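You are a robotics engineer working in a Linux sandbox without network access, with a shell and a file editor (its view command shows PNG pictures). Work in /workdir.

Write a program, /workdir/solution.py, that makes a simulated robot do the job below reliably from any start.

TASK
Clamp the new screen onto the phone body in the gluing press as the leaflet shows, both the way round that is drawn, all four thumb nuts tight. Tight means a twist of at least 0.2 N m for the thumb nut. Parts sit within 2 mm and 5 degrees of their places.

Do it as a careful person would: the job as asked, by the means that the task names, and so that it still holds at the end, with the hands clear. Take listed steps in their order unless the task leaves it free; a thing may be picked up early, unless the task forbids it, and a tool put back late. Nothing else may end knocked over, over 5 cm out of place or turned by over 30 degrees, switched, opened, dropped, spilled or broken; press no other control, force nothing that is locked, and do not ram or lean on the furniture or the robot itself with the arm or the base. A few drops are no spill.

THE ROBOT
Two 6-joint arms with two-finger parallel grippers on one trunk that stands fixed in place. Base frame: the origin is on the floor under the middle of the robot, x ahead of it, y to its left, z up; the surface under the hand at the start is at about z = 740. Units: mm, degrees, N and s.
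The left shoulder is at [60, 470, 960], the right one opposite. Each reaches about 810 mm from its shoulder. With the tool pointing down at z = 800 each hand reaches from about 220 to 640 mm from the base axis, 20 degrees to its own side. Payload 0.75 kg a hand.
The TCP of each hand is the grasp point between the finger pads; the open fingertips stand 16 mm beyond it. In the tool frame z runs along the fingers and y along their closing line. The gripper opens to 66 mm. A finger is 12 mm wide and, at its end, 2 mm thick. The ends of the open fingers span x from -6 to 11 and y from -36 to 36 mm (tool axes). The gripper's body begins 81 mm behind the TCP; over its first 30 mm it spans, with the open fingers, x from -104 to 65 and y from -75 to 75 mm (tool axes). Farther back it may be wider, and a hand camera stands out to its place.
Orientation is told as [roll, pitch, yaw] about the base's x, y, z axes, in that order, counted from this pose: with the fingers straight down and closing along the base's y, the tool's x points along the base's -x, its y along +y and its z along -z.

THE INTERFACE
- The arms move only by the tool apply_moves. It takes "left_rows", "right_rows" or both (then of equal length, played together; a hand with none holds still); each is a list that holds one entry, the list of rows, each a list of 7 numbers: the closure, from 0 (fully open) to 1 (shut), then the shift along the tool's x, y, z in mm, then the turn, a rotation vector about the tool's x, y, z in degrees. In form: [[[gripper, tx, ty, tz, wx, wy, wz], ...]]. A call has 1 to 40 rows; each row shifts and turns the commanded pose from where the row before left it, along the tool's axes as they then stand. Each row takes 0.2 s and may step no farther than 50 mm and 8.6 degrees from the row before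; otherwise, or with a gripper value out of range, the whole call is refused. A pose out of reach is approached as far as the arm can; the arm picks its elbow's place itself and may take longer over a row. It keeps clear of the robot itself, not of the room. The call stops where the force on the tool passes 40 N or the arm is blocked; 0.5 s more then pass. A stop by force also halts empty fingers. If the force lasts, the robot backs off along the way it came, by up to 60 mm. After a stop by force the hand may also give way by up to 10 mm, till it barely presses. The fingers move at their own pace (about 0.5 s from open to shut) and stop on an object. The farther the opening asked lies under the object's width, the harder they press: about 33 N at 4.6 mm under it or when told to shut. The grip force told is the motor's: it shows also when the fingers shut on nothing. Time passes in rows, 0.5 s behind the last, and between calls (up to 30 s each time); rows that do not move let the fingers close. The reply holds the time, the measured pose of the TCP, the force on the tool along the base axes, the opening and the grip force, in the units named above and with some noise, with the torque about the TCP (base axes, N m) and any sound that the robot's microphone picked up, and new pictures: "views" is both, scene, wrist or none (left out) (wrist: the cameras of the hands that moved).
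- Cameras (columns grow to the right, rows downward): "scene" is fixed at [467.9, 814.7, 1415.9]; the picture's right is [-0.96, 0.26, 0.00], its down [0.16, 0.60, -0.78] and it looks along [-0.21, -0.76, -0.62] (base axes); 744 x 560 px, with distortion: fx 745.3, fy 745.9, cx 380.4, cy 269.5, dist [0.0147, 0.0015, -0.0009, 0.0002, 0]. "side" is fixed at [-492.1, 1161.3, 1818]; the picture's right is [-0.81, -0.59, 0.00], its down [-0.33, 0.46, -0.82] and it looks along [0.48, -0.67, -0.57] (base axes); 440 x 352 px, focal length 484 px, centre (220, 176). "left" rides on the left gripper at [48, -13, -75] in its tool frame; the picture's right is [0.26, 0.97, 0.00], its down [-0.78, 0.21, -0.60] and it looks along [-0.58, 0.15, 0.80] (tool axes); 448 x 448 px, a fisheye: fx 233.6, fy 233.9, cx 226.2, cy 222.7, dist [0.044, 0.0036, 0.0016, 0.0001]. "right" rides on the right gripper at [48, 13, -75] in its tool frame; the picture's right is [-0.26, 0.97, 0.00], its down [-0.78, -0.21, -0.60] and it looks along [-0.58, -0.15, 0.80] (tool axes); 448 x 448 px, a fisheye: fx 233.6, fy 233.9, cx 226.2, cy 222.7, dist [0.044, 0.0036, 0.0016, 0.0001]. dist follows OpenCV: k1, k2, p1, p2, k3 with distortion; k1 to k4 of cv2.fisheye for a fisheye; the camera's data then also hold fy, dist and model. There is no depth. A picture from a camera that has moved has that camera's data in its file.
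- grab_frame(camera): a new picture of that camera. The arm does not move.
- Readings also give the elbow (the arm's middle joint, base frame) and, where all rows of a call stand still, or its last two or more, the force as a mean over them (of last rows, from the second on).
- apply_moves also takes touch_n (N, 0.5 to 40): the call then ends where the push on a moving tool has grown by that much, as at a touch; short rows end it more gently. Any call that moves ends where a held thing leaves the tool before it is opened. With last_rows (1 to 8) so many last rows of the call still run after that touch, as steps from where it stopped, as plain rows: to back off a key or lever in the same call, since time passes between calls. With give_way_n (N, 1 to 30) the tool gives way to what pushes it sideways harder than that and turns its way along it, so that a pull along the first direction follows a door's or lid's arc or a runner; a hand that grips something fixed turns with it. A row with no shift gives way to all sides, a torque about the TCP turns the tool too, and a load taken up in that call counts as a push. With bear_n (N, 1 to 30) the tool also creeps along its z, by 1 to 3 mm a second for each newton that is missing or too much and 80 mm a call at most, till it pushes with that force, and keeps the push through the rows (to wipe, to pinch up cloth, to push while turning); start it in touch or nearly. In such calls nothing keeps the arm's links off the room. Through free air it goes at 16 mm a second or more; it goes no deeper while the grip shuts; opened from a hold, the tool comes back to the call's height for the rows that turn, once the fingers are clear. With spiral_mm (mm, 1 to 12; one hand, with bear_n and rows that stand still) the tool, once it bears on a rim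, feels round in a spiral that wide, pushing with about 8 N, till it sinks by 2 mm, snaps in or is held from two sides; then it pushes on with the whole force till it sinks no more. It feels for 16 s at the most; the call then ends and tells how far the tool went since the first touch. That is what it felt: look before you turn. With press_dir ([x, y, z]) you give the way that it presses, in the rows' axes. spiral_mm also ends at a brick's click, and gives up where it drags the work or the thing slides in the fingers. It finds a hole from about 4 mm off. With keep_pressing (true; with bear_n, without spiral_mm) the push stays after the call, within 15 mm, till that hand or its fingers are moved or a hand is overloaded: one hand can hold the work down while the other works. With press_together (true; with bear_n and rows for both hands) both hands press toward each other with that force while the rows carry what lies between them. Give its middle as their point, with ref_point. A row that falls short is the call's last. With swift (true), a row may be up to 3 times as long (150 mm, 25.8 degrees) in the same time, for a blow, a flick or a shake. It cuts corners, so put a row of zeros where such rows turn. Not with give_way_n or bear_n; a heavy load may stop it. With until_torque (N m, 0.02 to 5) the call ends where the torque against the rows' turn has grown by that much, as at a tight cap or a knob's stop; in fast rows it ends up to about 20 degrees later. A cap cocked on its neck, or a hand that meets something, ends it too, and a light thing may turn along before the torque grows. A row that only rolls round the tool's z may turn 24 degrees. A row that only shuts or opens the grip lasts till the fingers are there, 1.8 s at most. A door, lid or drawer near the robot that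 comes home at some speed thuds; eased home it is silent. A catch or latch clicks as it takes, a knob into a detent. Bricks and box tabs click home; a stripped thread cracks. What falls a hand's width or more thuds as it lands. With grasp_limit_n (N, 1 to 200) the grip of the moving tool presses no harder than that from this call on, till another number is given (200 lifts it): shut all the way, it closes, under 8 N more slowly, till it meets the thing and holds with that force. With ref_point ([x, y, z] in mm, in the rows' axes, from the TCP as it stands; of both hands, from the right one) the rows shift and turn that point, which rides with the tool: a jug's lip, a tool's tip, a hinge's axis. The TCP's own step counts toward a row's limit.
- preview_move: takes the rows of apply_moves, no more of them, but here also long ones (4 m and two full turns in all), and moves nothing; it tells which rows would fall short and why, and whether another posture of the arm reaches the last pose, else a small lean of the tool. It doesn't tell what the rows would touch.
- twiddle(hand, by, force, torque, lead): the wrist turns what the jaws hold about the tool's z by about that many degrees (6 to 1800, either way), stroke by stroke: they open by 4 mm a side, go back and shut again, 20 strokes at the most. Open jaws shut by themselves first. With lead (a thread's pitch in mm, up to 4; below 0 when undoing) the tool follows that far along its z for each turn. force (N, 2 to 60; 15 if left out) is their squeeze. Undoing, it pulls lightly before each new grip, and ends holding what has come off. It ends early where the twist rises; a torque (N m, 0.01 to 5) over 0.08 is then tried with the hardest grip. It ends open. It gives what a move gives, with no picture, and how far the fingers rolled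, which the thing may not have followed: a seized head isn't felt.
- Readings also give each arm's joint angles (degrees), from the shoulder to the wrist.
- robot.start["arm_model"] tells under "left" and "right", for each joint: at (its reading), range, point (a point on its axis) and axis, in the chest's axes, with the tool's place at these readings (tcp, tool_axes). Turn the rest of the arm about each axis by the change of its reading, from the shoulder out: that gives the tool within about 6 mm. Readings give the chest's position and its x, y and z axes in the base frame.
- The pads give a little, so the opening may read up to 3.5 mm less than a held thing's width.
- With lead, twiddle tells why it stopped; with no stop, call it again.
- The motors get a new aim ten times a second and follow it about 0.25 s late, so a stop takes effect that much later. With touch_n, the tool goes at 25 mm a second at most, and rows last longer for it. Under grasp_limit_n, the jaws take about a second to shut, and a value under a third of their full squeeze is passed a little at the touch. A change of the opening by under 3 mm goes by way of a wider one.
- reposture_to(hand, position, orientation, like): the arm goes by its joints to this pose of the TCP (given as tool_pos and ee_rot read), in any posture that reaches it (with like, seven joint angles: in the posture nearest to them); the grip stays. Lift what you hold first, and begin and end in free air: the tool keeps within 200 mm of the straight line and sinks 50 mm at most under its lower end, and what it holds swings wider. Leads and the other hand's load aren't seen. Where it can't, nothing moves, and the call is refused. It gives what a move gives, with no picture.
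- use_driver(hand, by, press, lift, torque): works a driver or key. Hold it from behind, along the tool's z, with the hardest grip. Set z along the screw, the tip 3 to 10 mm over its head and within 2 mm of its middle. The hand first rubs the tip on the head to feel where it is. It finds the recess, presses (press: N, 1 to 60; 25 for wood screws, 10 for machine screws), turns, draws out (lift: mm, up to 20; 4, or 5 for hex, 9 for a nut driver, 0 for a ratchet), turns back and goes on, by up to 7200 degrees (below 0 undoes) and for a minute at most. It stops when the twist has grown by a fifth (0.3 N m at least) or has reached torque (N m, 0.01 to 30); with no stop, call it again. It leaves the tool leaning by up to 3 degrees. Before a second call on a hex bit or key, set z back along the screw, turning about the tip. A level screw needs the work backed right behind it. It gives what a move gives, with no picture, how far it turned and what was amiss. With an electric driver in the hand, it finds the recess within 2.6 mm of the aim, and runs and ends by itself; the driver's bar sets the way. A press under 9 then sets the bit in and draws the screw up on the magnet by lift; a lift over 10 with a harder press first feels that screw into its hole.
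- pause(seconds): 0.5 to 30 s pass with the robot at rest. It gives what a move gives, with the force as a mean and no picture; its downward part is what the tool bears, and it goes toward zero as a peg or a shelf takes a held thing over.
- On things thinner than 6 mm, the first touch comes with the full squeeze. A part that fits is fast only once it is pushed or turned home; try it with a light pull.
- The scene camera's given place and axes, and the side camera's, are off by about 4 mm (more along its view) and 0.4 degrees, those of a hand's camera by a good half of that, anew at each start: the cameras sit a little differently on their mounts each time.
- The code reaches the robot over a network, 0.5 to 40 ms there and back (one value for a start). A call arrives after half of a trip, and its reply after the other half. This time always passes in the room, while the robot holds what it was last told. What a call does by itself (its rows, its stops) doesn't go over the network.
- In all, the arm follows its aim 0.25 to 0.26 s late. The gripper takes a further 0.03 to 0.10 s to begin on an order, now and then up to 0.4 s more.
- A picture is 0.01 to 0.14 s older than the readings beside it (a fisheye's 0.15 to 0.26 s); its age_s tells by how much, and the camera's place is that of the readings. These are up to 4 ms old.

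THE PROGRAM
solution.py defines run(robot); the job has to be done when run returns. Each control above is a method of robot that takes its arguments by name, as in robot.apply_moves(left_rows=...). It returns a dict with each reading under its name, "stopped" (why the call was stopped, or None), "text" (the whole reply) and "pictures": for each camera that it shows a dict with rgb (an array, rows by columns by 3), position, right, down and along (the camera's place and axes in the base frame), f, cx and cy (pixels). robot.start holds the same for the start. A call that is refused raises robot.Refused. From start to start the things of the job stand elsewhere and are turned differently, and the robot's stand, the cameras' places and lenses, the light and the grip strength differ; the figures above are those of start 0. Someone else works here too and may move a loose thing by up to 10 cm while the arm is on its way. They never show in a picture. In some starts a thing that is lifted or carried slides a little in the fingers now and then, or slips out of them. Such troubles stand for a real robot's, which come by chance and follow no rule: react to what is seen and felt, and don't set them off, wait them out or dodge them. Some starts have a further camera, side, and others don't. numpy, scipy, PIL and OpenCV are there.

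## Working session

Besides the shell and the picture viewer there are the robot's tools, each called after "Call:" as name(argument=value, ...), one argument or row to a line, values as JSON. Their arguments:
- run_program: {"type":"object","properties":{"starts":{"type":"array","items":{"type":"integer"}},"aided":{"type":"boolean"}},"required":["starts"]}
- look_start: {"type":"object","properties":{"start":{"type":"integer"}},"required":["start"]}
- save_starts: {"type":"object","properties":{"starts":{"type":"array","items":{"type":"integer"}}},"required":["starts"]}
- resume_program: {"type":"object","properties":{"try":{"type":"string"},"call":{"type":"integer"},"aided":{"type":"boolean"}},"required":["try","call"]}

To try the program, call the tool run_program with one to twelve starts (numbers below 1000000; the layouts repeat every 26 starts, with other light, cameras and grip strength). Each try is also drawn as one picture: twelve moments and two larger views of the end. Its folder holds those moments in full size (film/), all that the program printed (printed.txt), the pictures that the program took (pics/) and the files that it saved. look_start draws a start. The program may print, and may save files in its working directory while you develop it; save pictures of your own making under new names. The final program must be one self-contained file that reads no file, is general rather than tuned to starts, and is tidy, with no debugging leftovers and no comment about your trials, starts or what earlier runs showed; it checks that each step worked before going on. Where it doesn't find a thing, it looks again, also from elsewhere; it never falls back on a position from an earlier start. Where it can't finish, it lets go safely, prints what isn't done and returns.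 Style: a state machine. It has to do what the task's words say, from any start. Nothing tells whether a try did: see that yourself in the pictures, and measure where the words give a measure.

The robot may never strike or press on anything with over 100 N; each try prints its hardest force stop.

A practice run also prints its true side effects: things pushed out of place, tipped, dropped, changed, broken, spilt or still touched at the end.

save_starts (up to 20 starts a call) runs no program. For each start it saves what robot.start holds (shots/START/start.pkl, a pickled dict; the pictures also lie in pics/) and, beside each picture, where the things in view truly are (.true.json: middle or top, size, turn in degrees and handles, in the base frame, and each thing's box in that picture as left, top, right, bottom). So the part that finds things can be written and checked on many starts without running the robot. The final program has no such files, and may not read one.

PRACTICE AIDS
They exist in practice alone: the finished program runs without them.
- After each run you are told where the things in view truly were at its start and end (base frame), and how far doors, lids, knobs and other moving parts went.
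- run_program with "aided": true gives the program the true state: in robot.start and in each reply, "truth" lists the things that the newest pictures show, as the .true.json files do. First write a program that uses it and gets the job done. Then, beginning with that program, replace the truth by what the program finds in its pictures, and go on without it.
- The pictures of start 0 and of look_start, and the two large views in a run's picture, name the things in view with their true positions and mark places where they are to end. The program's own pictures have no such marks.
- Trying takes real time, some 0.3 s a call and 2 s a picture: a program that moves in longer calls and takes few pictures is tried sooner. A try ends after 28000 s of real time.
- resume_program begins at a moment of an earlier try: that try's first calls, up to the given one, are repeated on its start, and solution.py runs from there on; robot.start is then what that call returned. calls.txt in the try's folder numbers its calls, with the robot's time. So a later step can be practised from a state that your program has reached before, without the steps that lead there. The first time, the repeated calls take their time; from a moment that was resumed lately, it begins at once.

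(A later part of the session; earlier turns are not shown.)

```bash
cd /workdir; cat src/i_job.py
```

```text
# ---------------------------------------------------------------- the job

@dataclass
class Plan:
    """One carry: a thing, the arm and grasp for it, and a place in the press or a spot to take it anew from."""
    cost: float
    thing: Thing
    side: str
    grasp: np.ndarray
    width: float
    place: Thing = None
    spot: np.ndarray = None


class Job:
    """A state machine: each state is a method that returns the next."""
    PARK = {"left": hand_at(280, 380, 960), "right": hand_at(280, -380, 960)}
    RELAY_COST = 6.0
    FAR_OUT = 5.0                   # the cost of setting the plate in, beyond which the press is drawn nearer
    CAUGHT = 9.0                    # the force (N) with which a nut on its thread holds the hand down
    PATIENCE = 16                   # setbacks in a row before giving up
    SNUG, TIGHT, AIMED = 0.1, 0.27, 0.35    # twists of a nut (N m): run down, tight with a margin, and aimed for

    def __init__(self, robot):
        self.world = World()
        self.bench = Bench(self.world)
        self.arms = {side: Arm(robot, side, self.world) for side in HANDS}
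        self.arm = self.plan = self.hold = self.lost = self.nut = None
        self.parked, self.mishaps, self.shelves = set(), {side: [] for side in HANDS}, []
        self.snug, self.tried, self.tight = [], [], []
        self.press_known = self.press_sought = self.press_drawn = self.hold_clear = False
        self.surveys = self.setbacks = 0

    def run(self):
        state = self.begin
        while state:
            snapshot(self, state)  # DEV
            try:
                state = state()
            except Trouble as trouble:
                note("TROUBLE", trouble, show=True)  # DEV
                self.setbacks += 1
                state = self.recover if self.setbacks < self.PATIENCE + 4 else None
        for step in STEPS:
            left = [place for place in step if place not in (self.tight if place.kind is NUT else self.bench.placed)]
            if left:
                print(f"Not done: {len(left)} x {left[0].kind.name}")

    # ------------------------------------------------------------ helpers

    def open_places(self):
        return next((left for step in STEPS for left in [[p for p in step if p not in self.bench.placed]] if left), [])

    def planner(self, *but):
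        return Planner(self.world, self.bench.heights(but), self.mishaps)

    def travel(self, goal, look=False):
        """Go to a pose over everything that is in the way; a load from far back goes round the leaflet, not over it."""
        arm, via = self.arm, []
        points = hand_points(max(arm.opening, WIDE * (1 - arm.closure)))
        if self.hold is not None:
            points = np.vstack([points, carry(self.hold, wireframe(self.plan.thing.kind.pieces, 10))])
            (x, y), (x0, y0) = arm.tool[:2, 3], self.bench.press[:2, 3]
            if x > x0 + 60 and abs(y - y0) > 150 and apart(arm.tool, goal) > 100:
                via = [(x0, y)]
        self.parked.discard(arm.side)
        arm.move(*self.planner().route(arm.side, arm.tool, within_reach(arm.side, goal, REACH + 3), points, via), look=look)
        arm.get_in_step()

    def look_from(self, stand):
        """Go to a stand, drawn up and back as far as what is under it needs, and look for the press."""
        if self.hold is None:
            self.arm.closure = 0.0
        stands = np.array([within_reach(self.arm.side, shifted(stand, (-2 * k, 0, 5 * k)), REACH) for k in range(30)])
        room = clearance(self.planner().roomy, stands, hand_points(WIDE))
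        self.travel(stands[np.minimum(room, 15).argmax()], look=True)
        view = self.see() if self.hold is None else self.see_hold()
        return view, self.see_press(view, strays=(0, 4, 12))

    def use(self, side):
        """Work with this arm from now on; the other keeps out of its way."""
        for other in HANDS:
            if other != side and other not in self.parked:
                self.arm = self.arms[other]
                self.arm.closure = 0.0
                self.travel(self.PARK[other])
                self.parked.add(other)
        self.arm = self.arms.get(side, self.arm)

    def see(self):
        return self.bench.see(self.arm.view())

    def see_press(self, view, placing=None, strays=(0, 4)):
        """Take in where the press stands; placing is a place whose part was just put in."""
        bench, share = self.bench, 0.0
        if self.press_known:
            placed = list(bench.placed.values())
            if placing and placing.kind is PLATE:
                placed.append(placing)
            glass = next((t.pose for t in placed if t.kind is PLATE), None)
            if self.hold is not None and self.plan.thing.kind is PLATE:
                glass = inv(bench.press) @ self.arm.tool @ self.hold
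            eye = inv(self.world.expect(view, "press")[0])[:3, 3]
            share = bench.follow(view, "press", assembly(placed, glass, eye), strays)
        for find in bench.find(view, PRESS)[:1] if share < 0.6 else ():
            if find.fit.share > 0.7 and find.fit.count > 110 and (not share or apart(find.thing.pose, bench.press) > 6):
                bench.adopt(view, "press", find)
                self.press_known = True
                return True
        return share > 0

    def jolt(self, by=1.5):
        """The press stands loose, so any touch may shift it."""
        self.world.doubt("press", spread(by, by, 0, 0, 0, by / 2))

    def gripping(self, width):
        return abs(self.arm.opening - width + 1) < 4.5

    def clamped(self, lying):
        """A thing's pose in the tool's frame once the fingers have centred it from where it lay."""
        off = motion_of(lying @ self.plan.grasp)
        return motion(off * (1, 0, 1, 0.5, 1, 0)) @ inv(self.plan.grasp)

    def overhang(self):
        """How far the fingertips stand below the held thing's underside."""
        tips = np.vstack(fingers(self.arm.opening))
        return -carry(inv(self.hold), tips)[:, 2].min()

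    def righted(self):
        """A hold for setting the thing down as near to upright as the hand can lean."""
        pitch = np.arctan2(self.hold[0, 2], -self.hold[2, 2])
        hold = pose(ry(pitch - np.clip(pitch, -39 * DEG, 39 * DEG)) @ self.hold[:3, :3], self.hold[:3, 3])
        return hold @ pose(p=carry(inv(hold) @ self.hold, self.plan.thing.kind.corners)[:, 2].min() * UP)

    def rolled(self):
        """Whether a held washer sits so askew between the fingers that a push would tip it out."""
        return self.plan.thing.kind is WASHER and abs(self.hold[1, 2]) > np.sin(6.5 * DEG)

    def see_hold(self):
        """Take in how the thing sits in the fingers, where it may have slid; gives the view without it."""
        view = self.see()
        kind, back = self.plan.thing.kind, inv(self.world.mount[self.arm.side])
        if not self.gripping(self.plan.width):
            raise Trouble(f"the {kind.name} is not in the fingers")
        view.either_way = kind is WASHER
        model, roll = (washer_in_shade, 12) if kind is WASHER else (kind, 1)
        X0, A = back @ self.hold, adjoint(inv(self.hold) @ pose(p=TIP))
        swung = lambda a, b: X0 @ motion(A @ (0, 0, 0, a * DEG, b * DEG, 0))
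        fit = view.fit(model, X0, A @ spread(2, 0.5, 1.5, roll / 2, 3, 0.7) @ A.T,
                       view.search(model, [X0], lattice(4.5, 1.5, (-3, 0, 3))), (4, 3, 2, 2))
        if fit.share < 0.7:
            pitches = np.arange(-30, 31, 6) if kind.small else np.arange(-18, 19, 2)
            starts = [swung(a, b) for a in (range(-24, 25, 12) if kind is WASHER else (0,)) for b in pitches]
            slid = view.fit(model, X0, A @ spread(5, 0.5, 3, roll / 2, 10, 0.7) @ A.T,
                            view.search(model, starts, lattice(7.5, 1.5, (-3, 0, 3))), (4, 3, 2, 2))
            fit = slid if slid.share > fit.share + 0.1 else fit
        trace(view, "hold", kind, fit, motion_of(inv(X0) @ fit.X))  # DEV
        self.hold_clear = fit.share > 0.6
        if fit.share > 0.45:
            self.hold = inv(back) @ fit.X
        view.either_way = False
        return view.without(back @ self.hold, kind.patch if kind is PLATE else kind.pieces)

    # ------------------------------------------------------------ finding and choosing

    def begin(self):
        for side, arm in self.arms.items():
            self.bench.calibrated[side] = self.world.calibrate(arm.view())
            arm.get_in_step()
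        return self.survey

    def survey(self):
        """Look over the table with both hands' cameras, from other places each time."""
        bench = self.bench
        self.surveys += 1
        if self.surveys > 3:
            return self.finish
        dx, dy = ((0, 0), (30, 50), (-30, -50))[self.surveys - 1]
        bench.loose = []
        for side, stands in (("left", ((-70, 0, 12), (-200, 0, 0), (-130, 190, 5), (-50, 190, 15))),
                             ("right", ((-70, -70, 15), (-140, -220, 5), (-30, -270, 20)))):
            self.use(side)
            for x, y, lean in stands:
                x0, y0 = bench.press[:2, 3] if self.press_known else (480, 60)
                view, _ = self.look_from(hand_at(max(x0 + x + dx, 240), y0 + y + dy, 915, lean))
                bench.chart(view, bench.press[:2, 3] if self.press_known else (x0, y0))
                bench.gather(view, PARTS)
                if bench.placed:
                    bench.gather(view, [self.open_places()[0].kind], RAISED[1:])
        wanted = [place.kind for step in STEPS for place in step if place not in bench.placed]
        ranked = sorted(bench.loose, key=lambda thing: 0.6 * bench.overlaps(thing) - thing.merit)
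        bench.loose = [thing for kind in PARTS for thing in [t for t in ranked if t.kind is kind][:wanted.count(kind)]]
        note("loose", [(t.kind.name[-5:], t.pose[:3, 3].round().tolist(), round(float(t.merit), 1)) for t in bench.loose])  # DEV
        return self.choose if self.press_known else self.survey

    def spots(self, kind):
        """Where a thing may be set down to be taken anew: on the plate or where it lay, or on a free stand."""
        if not kind.small:
            return [T @ A for shelf, T in self.shelves if shelf is PAD and kind is not PLATE for A in PAD.alike()]
        beds = [t.pose @ pose(p=(0, 0, 8)) for t in self.bench.loose if t.kind is PLATE]
        beds += [T for shelf, T in self.shelves if shelf is PLATE]
        turns = np.arange(12 if kind.period else 1) * 30 * DEG
        spots = [T @ pose(rz(a), (x, 0, 0)) for T in beds[:1] for x in (-72, 72) for a in turns]
        return [T for T in spots if all(apart(T, t.pose) > 45 for t in self.bench.loose if t.kind.small)]

    def best_plan(self, first=None):
        """Share out the step's things among its places; gives the carry of first, of a fallen one, or the cheapest."""
        places, planner = self.open_places(), self.planner()
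        kind = places[0].kind
        poses, widths = grasps(kind)
        steep = -poses[:, 2, 2] < np.cos(STEEP)
        things = [thing for thing in self.bench.loose if thing.kind is kind]
        takes = [self.planner(thing).takes(kind, thing.pose) for thing in things]
        askew = np.repeat([grip[4] == ASKEW for grip in kind.grips], len(LEANS))
        puts = [np.where(askew, np.inf, 2 * planner.puts(kind, self.bench.press @ place.pose)) for place in places]
        spots = [(T, planner.puts(kind, T) + self.RELAY_COST, planner.takes(kind, T)) for T in self.spots(kind)]

        def carry_of(i, j):
            ways = [(takes[i] + puts[j], places[j], None)]
            ways += [(takes[i] + np.where(steep, 2 * self.RELAY_COST, down) + (up + puts[j]).min(), None, T)
                     for T, down, up in spots]
            costs, place, spot = min(ways, key=lambda way: way[0].min())
            arm, k = np.unravel_index(costs.argmin(), costs.shape)
            return Plan(min(costs.min(), NEVER), things[i], HANDS[arm], poses[k], widths[k], place, spot)

        table = [[carry_of(i, j) for j in range(len(places))] for i in range(len(things))]
        costs = [[plan.cost - 2 * NEVER * (plan.thing is first) for plan in row] for row in table]
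        plan = min((table[i][j] for i, j in zip(*linear_sum_assignment(costs))),
                   key=lambda plan: (plan.thing is not first, plan.cost - 100 * plan.thing.fallen))
        note("plan", kind.name, plan.thing.pose[:3, 3], plan.side, "cost %.1f lean %.0f width %.0f" % (plan.cost, lean_of(plan.grasp) / DEG, plan.width), "place" if plan.place else "spot", (plan.place.pose if plan.place else plan.spot)[:2, 3])  # DEV
        return plan

    def choose(self):
        """Pick what comes next: a nut to run down, a part to fetch, or a nut to tighten, crosswise and twice round."""
        if self.setbacks >= self.PATIENCE:
            return self.finish
        if not self.bench.placed and not self.press_drawn:
            if self.planner().puts(PLATE, self.bench.press @ STEPS[5][0].pose).min() > self.FAR_OUT:
                return self.draw_press
        places, nuts = self.open_places(), [STEPS[-1][k] for k in (0, 2, 1, 3)]
        self.nut = next((nut for nut in nuts if nut in self.bench.placed and nut not in self.snug), None)
        if self.nut:
            return self.screw
        if not places:
            self.nut = min((nut for nut in nuts if self.tight.count(nut) < 2), key=self.tried.count, default=None)
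            return self.tighten if self.nut else self.finish
        if not any(thing.kind is places[0].kind for thing in self.bench.loose):
            return self.survey
        self.plan = self.best_plan()
        return self.approach if self.plan.cost < NEVER else self.inspect

    def draw_press(self):
        """Draw the empty press a little nearer, each hand in turn by the stud on its side, so that it keeps its heading."""
        bench, self.press_drawn = self.bench, True
        poses, widths = grasps(WASHER)
        for k, side in enumerate(HANDS):
            stud = min((place.pose for place in STEPS[-2]), key=lambda T: apart(bench.press @ T, pose(p=SHOULDER[side])))
            costs = self.planner().reaches(WASHER, bench.press @ stud)[k]
            if np.isinf(costs.min()):
                continue
            self.use(side)
            arm, grasp = self.arm, stud @ poses[costs.argmin()]
            arm.closure = 1 - gape(widths[0]) / WIDE
            self.travel(shifted(bench.press @ grasp, 35 * UP), look=True)
            if not self.see_press(self.see(), strays=(0, 4, 12)):
                raise Trouble("the press is not where it was")
            self.come_round(bench.press @ grasp)
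            arm.jaws(0)
            self.jolt(12)
            note("   stud", arm.opening, arm.tool[:3, 3], bench.press[:3, 3], yaw_of(bench.press) / DEG)  # DEV
            arm.move(shifted(arm.tool, 22 * unit((SHOULDER[side] - arm.tool[:3, 3]) * (1, 1, 0))), speed=20, free=False)
            note("   drawn", arm.tool[:3, 3], arm.reply[side + "_contact_force"])  # DEV
< truncated lines 275-435 >
..., seat):
        """Work the held thing down to its seat, or till the fingertips touch; goal gives the tool's pose for a height."""
        arm, kind, foot = self.arm, self.plan.thing.kind, self.hold[:3, 3]
        lowest = seat + max(0, self.overhang())
        coax = lambda T, slack: arm.lower(T, foot, slack) or (arm.feel(T, foot, slack) and arm.lower(T, foot, slack))
        if kind.gate - lowest < 5 and not kind.small:
            arm.lower(goal(lowest - 2), foot, push=3)
            self.see_press(self.see_hold())
            miss = arm.miss(goal(lowest), self.hold[:3, 3])
            self.jolt()
            return np.hypot(*miss[:2]) < 1.2 + self.setbacks / 8 and abs(miss[5]) < 1.2
        home = coax(goal(max(kind.gate - 4, lowest)), 1.0)
        if home:
            if kind.gate - lowest > 10:
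                arm.move(goal(lowest + 3), speed=30, free=False)
            arm.lower(goal(lowest - 2), foot, push=5)
            home = self.washer_on() if kind is WASHER else arm.miss(goal(lowest), foot)[2] > -1.8 or coax(goal(lowest), 1.8)
        self.jolt()
        return home

    def washer_on(self):
        """Whether the held washer is round its stud; one that has caught on the tip swings or slides in the fingers."""
        self.see_press(self.see_hold())
        T = inv(self.bench.press @ self.plan.place.pose) @ self.arm.tool @ self.hold
        note("   washer at", T[:3, 3], lean_of(T) / DEG, self.hold_clear)  # DEV
        return T[2, 3] < 8.5 and lean_of(T) < 15 * DEG

    def catch_thread(self, start, wobble):
        """Set the held nut on its stud, turn it on while circling it ever wider, and try it with a light pull."""
        arm, foot = self.arm, self.hold[:3, 3]
        self.jolt()
        if arm.lower(shifted(start, -5 * UP), foot) or arm.miss(start, foot)[2] < -7:
            return False
        stroke = self.planner().stroke(arm.side, start @ self.hold, self.hold)
        radii = wobble * np.sin(np.linspace(0, np.pi, len(stroke)))
        arm.trace([swung(shifted(T, -5 * UP), r * np.array([np.cos(0.8 * k), np.sin(0.8 * k), 0]))
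                   for k, (T, r) in enumerate(zip(stroke, radii))], free=False)
        note("   first stroke", len(stroke), arm.miss(start, self.hold[:3, 3])[:3], arm.twist)  # DEV
        turned = arm.tool
        for _ in range(2):
            arm.rise(12, free=False)
            risen = arm.tool[2, 3] - min(turned[2, 3], start[2, 3])
            note("   pulled up", risen, arm.opening, arm.burden)  # DEV
            caught = risen < 2 or arm.burden > self.CAUGHT
            if caught or risen > 7:
                break
        self.jolt(3)
        if not self.gripping(NUT_WIDTH):
            raise Trouble("the thumb nut has left the fingers")
        if caught:
            arm.lower(turned, foot, slack=2, push=12)
        return caught

    def seating(self, place, heights=None):
        """How far a part lies from its place (shift and turn), or None if the present picture does not show it there."""
        kind, view = place.kind, self.see()
        heights = heights or ((4, 7, 10) if kind is NUT else (0, 3, 6, 9))
        self.see_press(view, place)
        press = self.world.expect(view, "press")[0]
        X0 = press @ place.pose
        view = view.without(press, POSTS if kind not in (WASHER, NUT) else STUD_ENDS * (kind is WASHER), 1)
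        view.either_way = kind is WASHER
        model, play = washer_in_shade if kind is WASHER else kind, 2 if kind.period else 0.8
        fit = view.fit(model, X0, spread(play, play, 4, 1.5, 1.5, 3 if kind.period else 0.01),
                       view.search(model, [X0], lattice(1.5 * play, play * 0.75, heights)), (4, 3, 2, 2))
        trace(view, "check", kind, fit, motion_of(inv(X0) @ fit.X))  # DEV
        if fit.share < 0.5 or fit.count < 18:
            return None
        off, level = motion_of(inv(X0) @ fit.X), [0, 1, 5]
        if abs(off[2]) < 2.5 and not kind.small:
            off[level] = np.linalg.solve(fit.info[np.ix_(level, level)] + np.eye(3), (fit.info @ off)[level])
        return off

    def accept(self, place, off):
        """Count a part as placed if it lies no farther than this from its place; tells whether it does."""
        unguided = place.kind is PAD and place.pose[2, 3] > BASE_TOP
        if (off is None or np.hypot(*off[:2]) > (1.6 if unguided else 2.5) or np.linalg.norm(off[3:]) > 4 * DEG
                or off[2] > {NUT: 11, WASHER: 6, BLOCK: 3.5}.get(place.kind, 2.5)):
            return False
        self.bench.placed[place] = Thing(place.kind, place.pose @ motion(off * (1, 1, 0, 0, 0, 1) * unguided))
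        self.setbacks = self.surveys = 0
        return True

    def check(self):
        """See that the thing sits in its place, from elsewhere too if need be."""
        place, arm, bench, seen = self.plan.place, self.arm, self.bench, None
        for look, aside in enumerate(((0, 0), (-20, 15), (10, -30))):
            if place.kind is WASHER and look == 1:
                self.tamp(place)
            elif look:
                self.look_from(shifted(arm.tool @ pose(p=(*aside, 0)), 10 * UP))
            off = self.seating(place)
            if self.accept(place, off):
                return self.choose
            seen = seen if off is None and not place.kind.small else off
        if seen is None:
            self.lost = Thing(place.kind, bench.press @ place.pose)
            return self.seek
        self.setbacks += 1
        bench.loose.append(Thing(place.kind, bench.press @ place.pose @ motion(seen), fallen=True, misplaced=True))
        return self.choose

    def tamp(self, place):
        """Press down a washer that may hang on its stud's tip, with a fingertip on either side of the stud."""
        arm = self.arm
        top = carry(self.bench.press @ place.pose, (0, 0, 3.8))
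        goal = shifted(arm.tool, top - carry(arm.tool, TIP))
        arm.jaws(13)
        arm.move(shifted(goal, 24 * UP), speed=60)
        arm.aim(shifted(goal, 8 * UP), TIP, across=1.2)
        arm.lower(goal, TIP, push=8)
        self.jolt()
        self.let_go(self.plan.width, look=True)

    # ------------------------------------------------------------ the nuts

    def straddle(self):
        """Bring the open fingers round the nut; gives its stroke in the press's frame, and its height over its seat."""
        bench = self.bench
        side, hold, stroke = self.planner(self.nut).best_stroke(bench.press @ self.nut.pose, self.arm.side)
        note("   stroke of", len(stroke), side, "lean %.0f" % (lean_of(hold) / DEG), self.nut.pose[:2, 3])  # DEV
        if len(stroke) < 3:
            raise Trouble("the thumb nut is out of reach")
        stroke = inv(bench.press) @ stroke
        self.use(side)
        self.arm.closure = 1 - gape(NUT_WIDTH) / WIDE
        self.travel(shifted(bench.press @ stroke[0], 32 * UP), look=True)
        height = self.nut_height((0, 3, 6, 9), 0 if self.nut in self.snug else 4)
        self.come_round(shifted(bench.press @ stroke[0], height * UP))
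        return stroke, height

    def nut_height(self, heights, otherwise):
        off = self.seating(self.nut, heights)
        return max(otherwise if off is None else off[2], 0)

    def grip_nut(self, squeeze, height):
        """Close on the nut; gives its pose in the tool's frame, where the fingers have centred it."""
        self.jolt()
        self.arm.jaws(0, squeeze)
        if not self.gripping(NUT_WIDTH):
            raise Trouble("the fingers missed the thumb nut")
        hold = inv(self.arm.tool) @ shifted(self.bench.press @ self.nut.pose, height * UP)
        note("   grip", self.arm.opening, carry(hold, (0, 0, 9)))  # DEV
        return shifted(hold, -carry(hold, (0, 0, 9)) * (0, 1, 0))

    def screw(self):
        """Run the nut down its stud with a light grip, stroke by stroke, till it is snug."""
        stroke, height = self.straddle()
        arm, arc = self.arm, (len(stroke) - 1) * NOTCH
        notches = np.arange(len(stroke))[::-3 if lean_of(stroke[0]) < 5 * DEG else -2][::-1]
        at = lambda k: shifted(self.bench.press @ stroke[k], height * UP)
        for _ in range(int(11 * 2 * np.pi / arc) + 1):
            hold = self.grip_nut(12, height)
            turns = [arm.tool @ hold @ pose(rz(-a), -PITCH * a / (2 * np.pi) * UP) @ inv(hold) for a in notches * NOTCH]
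            if arm.trace(turns, free=False, swift=True, until_torque=self.SNUG) or arm.twist > self.SNUG:
                break
            note("   turned", arm.twist, arm.lag() / DEG, arm.miss(turns[-1], TIP)[:3])  # DEV
            height = max(height - PITCH * arc / (2 * np.pi), 0)
            arm.relax()
            arm.jaws(gape(NUT_WIDTH))
            arm.trace([at(k) for k in (*notches[::-1], 0)], free=False, swift=True, look=True)
            height = self.nut_height((height - 1.5, height + 1.5), height)
            miss = arm.miss(at(0), TIP)
            note("   back", height, miss)  # DEV
            if miss[2] > 4:
                self.come_round(at(0))
            elif np.hypot(*miss[:2]) > 2.5 or miss[2] < -2.5:
                arm.aim(at(0), TIP, across=1.8, lean=2.5, yaw=4)
                arm.lower(at(0), TIP, slack=1.5, push=5)
        else:
            raise Trouble("the thumb nut does not come to its seat")
        note("   snug", arm.twist, joints(arm.side, arm.read)[5] / DEG)  # DEV
        self.let_go(NUT_WIDTH, look=True)
        if self.nut_height((0, 3, 6), height) < 3.5:
            self.snug.append(self.nut)
        else:
            self.setbacks += 1
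        arm.get_in_step()
        return self.choose

    def tighten(self):
        """Turn the nut on in small steps with the hardest grip, till the wrist feels that it is tight."""
        self.tried.append(self.nut)
        stroke, _ = self.straddle()
        arm, turned, firm = self.arm, 0.0, 0
        hold = self.grip_nut(NUT.squeeze, 0)
        while firm < 5 and turned < min((len(stroke) - 1) * NOTCH, 120 * DEG):
            step = np.clip((self.AIMED + 0.03 - arm.twist) / 0.12, 1, 4) * DEG
            arm.send([arm.command @ hold @ pose(rz(-step)) @ inv(hold)])
            note("   tighten %.1f" % (turned / DEG), arm.twist, arm.lag() / DEG, joints(arm.side, arm.read)[5] / DEG, arm.opening)  # DEV
            turned, firm = turned + step, firm + (arm.twist > self.TIGHT) + 2 * (arm.twist > self.AIMED)
        twist = arm.twist
        self.let_go(NUT_WIDTH)
        if firm >= 5:
            self.tight.append(self.nut)
            self.setbacks = 0
        else:
            self.setbacks += 0.5
            if twist < self.SNUG:
                self.snug.remove(self.nut)
        return self.choose

    # ------------------------------------------------------------ when something went wrong

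    def seek(self):
        """Look for a thing that fell, was moved or lies askew, round where it last was."""
        bench, lost = self.bench, self.lost
        self.setbacks += 1
        close = [(10, 15, 810), (10, -15, 810)] * lost.kind.small
        for dx, dy, z in close + [(-90, 0, 885), (-50, 60, 885), (-110, -70, 885)]:
            view, _ = self.look_from(hand_at(max(lost.pose[0, 3] + dx, 230), lost.pose[1, 3] + dy, z))
            if bench.gather(view, [lost.kind], RAISED, lost.pose, (dx, dy, z) in close):
                break
        return self.choose

    def inspect(self):
        """Look closely at a thing for which no carry was found; a flat part may lie hemmed in on the bare table."""
        thing, (x, y) = self.plan.thing, self.plan.thing.pose[:2, 3]
        self.setbacks += 1
        self.use("left" if y > 0 else "right")
        view, _ = self.look_from(hand_at(max(x - 40, 230), y, 825))
        find = self.bench.locate(view, thing)
        if not find:
            return self.survey
        self.bench.adopt(view, "thing", find)
        thing.pose = self.world.pose["thing"]
        note("   inspected", thing.pose[:3, 3], yaw_of(thing.pose) / DEG)  # DEV
        if self.best_plan(thing).cost < NEVER:
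            return self.choose
        on_table = thing.kind in (PAD, BODY, SCREEN) and thing.pose[2, 3] < TABLE + 6
        return self.shove if on_table and np.isinf(self.planner(thing).takes(thing.kind, thing.pose)).all() else self.survey

    def shove(self):
        """Push a flat part along its length, to where the fingers have room beside it."""
        thing, kind = self.plan.thing, self.plan.thing.kind
        cost, side, start, push = self.planner(thing).best_shove(kind, thing.pose)
        note("shove", cost, side, push, thing.pose[:3, 3])  # DEV
        if cost >= NEVER:
            return self.survey
        self.use(side)
        arm = self.arm
        arm.closure = 1 - gape(FORK) / WIDE
        self.travel(shifted(start, 35 * UP), look=True)
        self.see_press(self.see())
        self.come_round(start)
        arm.lower(shifted(start, -8 * UP), TIP, push=2)
        arm.move(shifted(arm.tool, push + (BEHIND - 6) * unit(push) - 2 * UP), speed=40, free=False)
        note("   shoved", arm.tool[:3, 3], start[:3, 3])  # DEV
        arm.move(shifted(arm.tool, 4 * UP - 8 * unit(push)), speed=40, free=False)
        arm.rise(40)
        self.jolt()
        thing.pose = shifted(thing.pose, push)
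        return self.choose

    def seek_press(self):
        """With a part in hand, look for the press from higher up; it may have been moved."""
        self.setbacks += 1
        x, y = self.bench.press[:2, 3]
        for dx, dy in ((-110, 0), (-110, 70), (-110, -70)):
            self.press_sought = self.look_from(hand_at(x + dx, y + dy, 915, 5))[1]
            if self.press_sought:
                return self.insert if self.setbacks < self.PATIENCE else self.lay_down
        return self.lay_down

    def recover(self):
        """Come clear, and go on with what the hand still holds, or look for what it has lost."""
        arm = self.arm
        self.mishaps[arm.side].append(arm.tool)
        self.jolt()
        if self.hold is not None:
            kind = self.plan.thing.kind
            self.lost = Thing(kind, arm.tool @ self.hold)
            arm.jaws(0, kind.squeeze)
            if self.gripping(self.plan.width) and self.setbacks < self.PATIENCE + 2:
                self.come_clear(30)
                return self.insert if self.plan.place and self.setbacks < self.PATIENCE else self.lay_down
        lost, self.hold = self.hold is not None, None
        arm.jaws(max(arm.opening + 13, WIDE * (1 - arm.closure)))
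        self.come_clear(40)
        if lost and self.plan.place and apart(self.lost.pose, self.bench.press @ self.plan.place.pose) < 8:
            return self.check
        return self.seek if lost else self.choose

    def come_clear(self, height):
        with contextlib.suppress(Trouble):
            self.arm.rise(min(height, max(960 - self.arm.tool[2, 3], 0)))
        self.arm.get_in_step()

    def finish(self):
        """Take both hands clear."""
        self.use(None)


def run(robot):
    Job(robot).run()
```

```bash
cd /workdir; sed -n 272,440p src/i_job.py
```

```text
            note("   stud", arm.opening, arm.tool[:3, 3], bench.press[:3, 3], yaw_of(bench.press) / DEG)  # DEV
            arm.move(shifted(arm.tool, 22 * unit((SHOULDER[side] - arm.tool[:3, 3]) * (1, 1, 0))), speed=20, free=False)
            note("   drawn", arm.tool[:3, 3], arm.reply[side + "_contact_force"])  # DEV
            self.let_go(widths[0])
            self.look_from(hand_at(bench.press[0, 3] - 110, bench.press[1, 3], 915, 10))
            note("   press now", bench.press[:3, 3], yaw_of(bench.press) / DEG)  # DEV
        return self.choose

    # ------------------------------------------------------------ carrying a part

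    def approach(self):
        """Look at the thing from just above, and plan anew with what is seen."""
        plan, bench = self.plan, self.bench
        thing = plan.thing
        self.use(plan.side)
        self.arm.closure = 1 - gape(plan.width + 6) / WIDE
        self.travel(shifted(thing.pose @ plan.grasp, 50 * UP), look=True)
        for place in self.open_places():
            if apart(thing.pose, bench.press @ place.pose) < 12 and not thing.misplaced and self.accept(place, self.seating(place)):
                bench.loose.remove(thing)
                return self.choose
        view = self.see()
        find = bench.locate(view, thing)
        if not find:
            self.mishaps[plan.side].append(thing.pose @ plan.grasp)
            bench.loose.remove(thing)
            self.lost = thing
            return self.seek
        bench.adopt(view, "thing", find)
        note("   found off by", self.world.pose["thing"][:3, 3] - thing.pose[:3, 3], "lean %.0f" % (lean_of(self.world.pose["thing"]) / DEG))  # DEV
        if not thing.kind.period:
            self.world.respin("thing", yaw_of(thing.pose) - yaw_of(self.world.pose["thing"]))
        thing.pose = self.world.pose["thing"]
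        self.plan = self.best_plan(thing)
        if self.plan.cost >= NEVER:
            return self.inspect
        if self.plan.side == plan.side:
            return self.grasp
        self.mishaps[plan.side].append(thing.pose @ plan.grasp)
        return self.approach

    def grasp(self):
        """Come down round the thing, close on it and lift it."""
        plan, arm, world = self.plan, self.arm, self.world
        thing, kind = plan.thing, plan.thing.kind
        goal = lambda: world.pose["thing"] @ plan.grasp
        arm.closure = 1 - gape(plan.width) / WIDE
        above = shifted(goal(), (kind.band[1] - kind.band[0] + 12) * UP)
        if np.linalg.norm(turn_vector(above[:3, :3].T @ arm.tool[:3, :3])) > 20 * DEG:
            self.travel(above, look=True)
        else:
            arm.move(above, look=True)
        tipped = kind is WASHER and lean_of(thing.pose) > TIPPED
        if not self.bench.follow(self.see(), "thing", TIPPED_WASHER if tipped else kind):
            raise Trouble(f"the {kind.name} is not where it was")
        thing.pose = world.pose["thing"]
        stacked = not kind.small and thing.pose[2, 3] > TABLE + 25
        on_post = kind.rest < thing.pose[2, 3] < kind.rest + 12
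        deeper = (-0.3 if on_post else 2) if kind is WASHER else -1.5 * stacked
        self.come_round(shifted(goal(), -deeper * UP), 0.8 if stacked else 2)
        lying, height = inv(arm.tool) @ thing.pose, arm.tool[2, 3]
        if kind is WASHER:
            arm.jaws(0, 6)
        arm.jaws(0, kind.squeeze)
        note("   gripped", arm.opening, motion_of(plan.grasp @ lying) / [1, 1, 1, DEG, DEG, DEG])  # DEV
        if not self.gripping(plan.width):
            raise Trouble(f"the fingers missed the {kind.name}")
        self.hold = self.clamped(lying)
        self.bench.loose.remove(thing)
        arm.rise(28, look=True)
        if arm.tool[2, 3] < height + 8:
            self.hold = None
            raise Trouble(f"the {kind.name} does not come up")
        self.see_hold()
        if not kind.small and not thing.fallen:
            self.shelves.append((kind, thing.pose))
        note("   overhang", self.overhang())  # DEV
        if plan.place and kind is WASHER and self.setbacks < 4 and (not self.hold_clear or self.overhang() > 5.5):
            self.setbacks += 1
            return self.lay_down
        return self.insert if plan.place else self.lay_down

    def come_round(self, goal, too_deep=2):
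        """Bring the open fingers down to a grasp, anew if they end too deep or beside it."""
        for _ in range(4):
            self.arm.move(shifted(goal, 8 * UP), speed=60)
            self.arm.aim(goal, TIP, across=1.4, lean=2.0, yaw=2.0)
            self.arm.lower(goal, TIP, push=5)
            miss = self.arm.miss(goal, TIP)
            if miss[2] < too_deep and np.hypot(*miss[:2]) < 2.6:
                break

    def lay_down(self):
        """Set the thing on a spot or else back where it lay, level, nearly so or as it lay, to be taken anew."""
        plan, arm, kind, planner = self.plan, self.arm, self.plan.thing.kind, self.planner()
        lay = plan.thing.pose
        level = pose(rz(yaw_of(lay)), (*lay[:2, 3], plan.thing.footing))
        spots = [(plan.spot, 0)] * (plan.spot is not None) + [(T, 10) for T in self.spots(kind) * kind.small] + [(level, 40)]
        ways = [(lay @ plan.grasp, NEVER)]
        holds = (self.hold, 0), (self.righted(), 6), (inv(lay @ plan.grasp) @ level, 15 if lay[2, 2] > 0.5 else 100)
        for (T, extra), (hold, aslant) in itertools.product(spots, holds):
            goal, cost = planner.best_hold(arm.side, kind, T, hold, plan.width)
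            ways.append((goal, cost + extra + aslant))
        goal = min(ways, key=lambda way: way[1])[0]
        foot = self.hold[:3, 3]
        self.travel(shifted(goal, 22 * UP))
        arm.move(shifted(goal, 7 * UP), speed=60)
        arm.aim(goal, foot, across=2.5, lean=2.5, yaw=4)
        arm.lower(shifted(goal, -8 * UP), foot, push=5)
        note("   laid at", arm.miss(goal, foot))  # DEV
        T = arm.tool @ self.hold
        thing = Thing(kind, T if kind.perch(T) else pose(rz(yaw_of(T) * (kind.period > 0)), T[:3, 3]))
        self.setbacks += int(T[2, 2] < np.cos(20 * DEG))
        self.let_go(plan.width)
        self.bench.loose.append(thing)
        if self.setbacks >= self.PATIENCE:
            return self.finish
        self.plan = self.best_plan(thing)
        return self.approach if self.plan.cost < NEVER else self.choose

    def let_go(self, width, look=False):
        arm = self.arm
        arm.relax()
        self.hold = None
        arm.jaws(gape(width))
        arm.rise(35, look=look)

    def insert(self):
        """Bring the thing over its place, aim it by eye, and lower it."""
        plan, arm, bench = self.plan, self.arm, self.bench
        kind, planner, place = plan.thing.kind, self.planner(), bench.press @ plan.place.pose
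        tool, cost = planner.best_hold(arm.side, kind, shifted(place, 3 * UP), self.hold, plan.width)
        if kind is NUT:
            tool = next(iter(planner.stroke(arm.side, shifted(place, 3 * UP), self.hold)), tool)
        if cost >= NEVER:
            self.setbacks += 1
            return self.lay_down
        seat, planned = shifted(inv(bench.press) @ tool @ self.hold, -3 * UP), self.hold
        goal = lambda z: shifted(bench.press @ seat @ inv(self.hold), (z - seat[2, 3]) * UP)
        self.travel(goal(kind.gate + 25), look=True)
        just_seen, self.press_sought = self.press_sought, False
        if not self.see_press(self.see_hold()) and not just_seen:
            return self.seek_press
        above = max(kind.gate, seat[2, 3] + 2) + 9
        for attempt in range(4):
            arm.move(within_reach(arm.side, goal(above), REACH + 3), speed=60, look=True)
            self.see_press(self.see_hold())
            if self.rolled() and self.setbacks < 6:
                self.setbacks += 1
                return self.lay_down
            if np.linalg.norm(motion_of(inv(planned) @ self.hold)[3:5]) > 12 * DEG or stretch(arm.side, goal(kind.gate)) > REACH + 2:
                break
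            stray = arm.aim(goal(kind.gate), self.hold[:3, 3], 1.0, *((2.0, 2.0) if kind.small else (1.2, 0.6)), least=1.5)
            if stray < 1.5 + attempt / 2 and (self.catch_thread(goal(kind.gate), 1.5 + attempt) if kind is NUT
                                              else self.sink(goal, seat[2, 3])):
                note("   seated", arm.miss(goal(seat[2, 3]), self.hold[:3, 3]))  # DEV
                self.let_go(plan.width, look=True)
                return self.check
            note("   not in", arm.miss(goal(kind.gate), self.hold[:3, 3]))  # DEV
            arm.move(within_reach(arm.side, goal(above + 10), REACH + 3), speed=60)
        self.setbacks += 1
        return self.insert if self.setbacks % 2 and self.setbacks < self.PATIENCE else self.lay_down

    def sink(self, goal, seat):
        """Work the held thing down to its seat, or till the fingertips touch; goal gives the tool's pose for a height."""
        arm, kind, foot = self.arm, self.plan.thing.kind, self.hold[:3, 3]
        lowest = seat + max(0, self.overhang())
        coax = lambda T, slack: arm.lower(T, foot, slack) or (arm.feel(T, foot, slack) and arm.lower(T, foot, slack))
        if kind.gate - lowest < 5 and not kind.small:
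```

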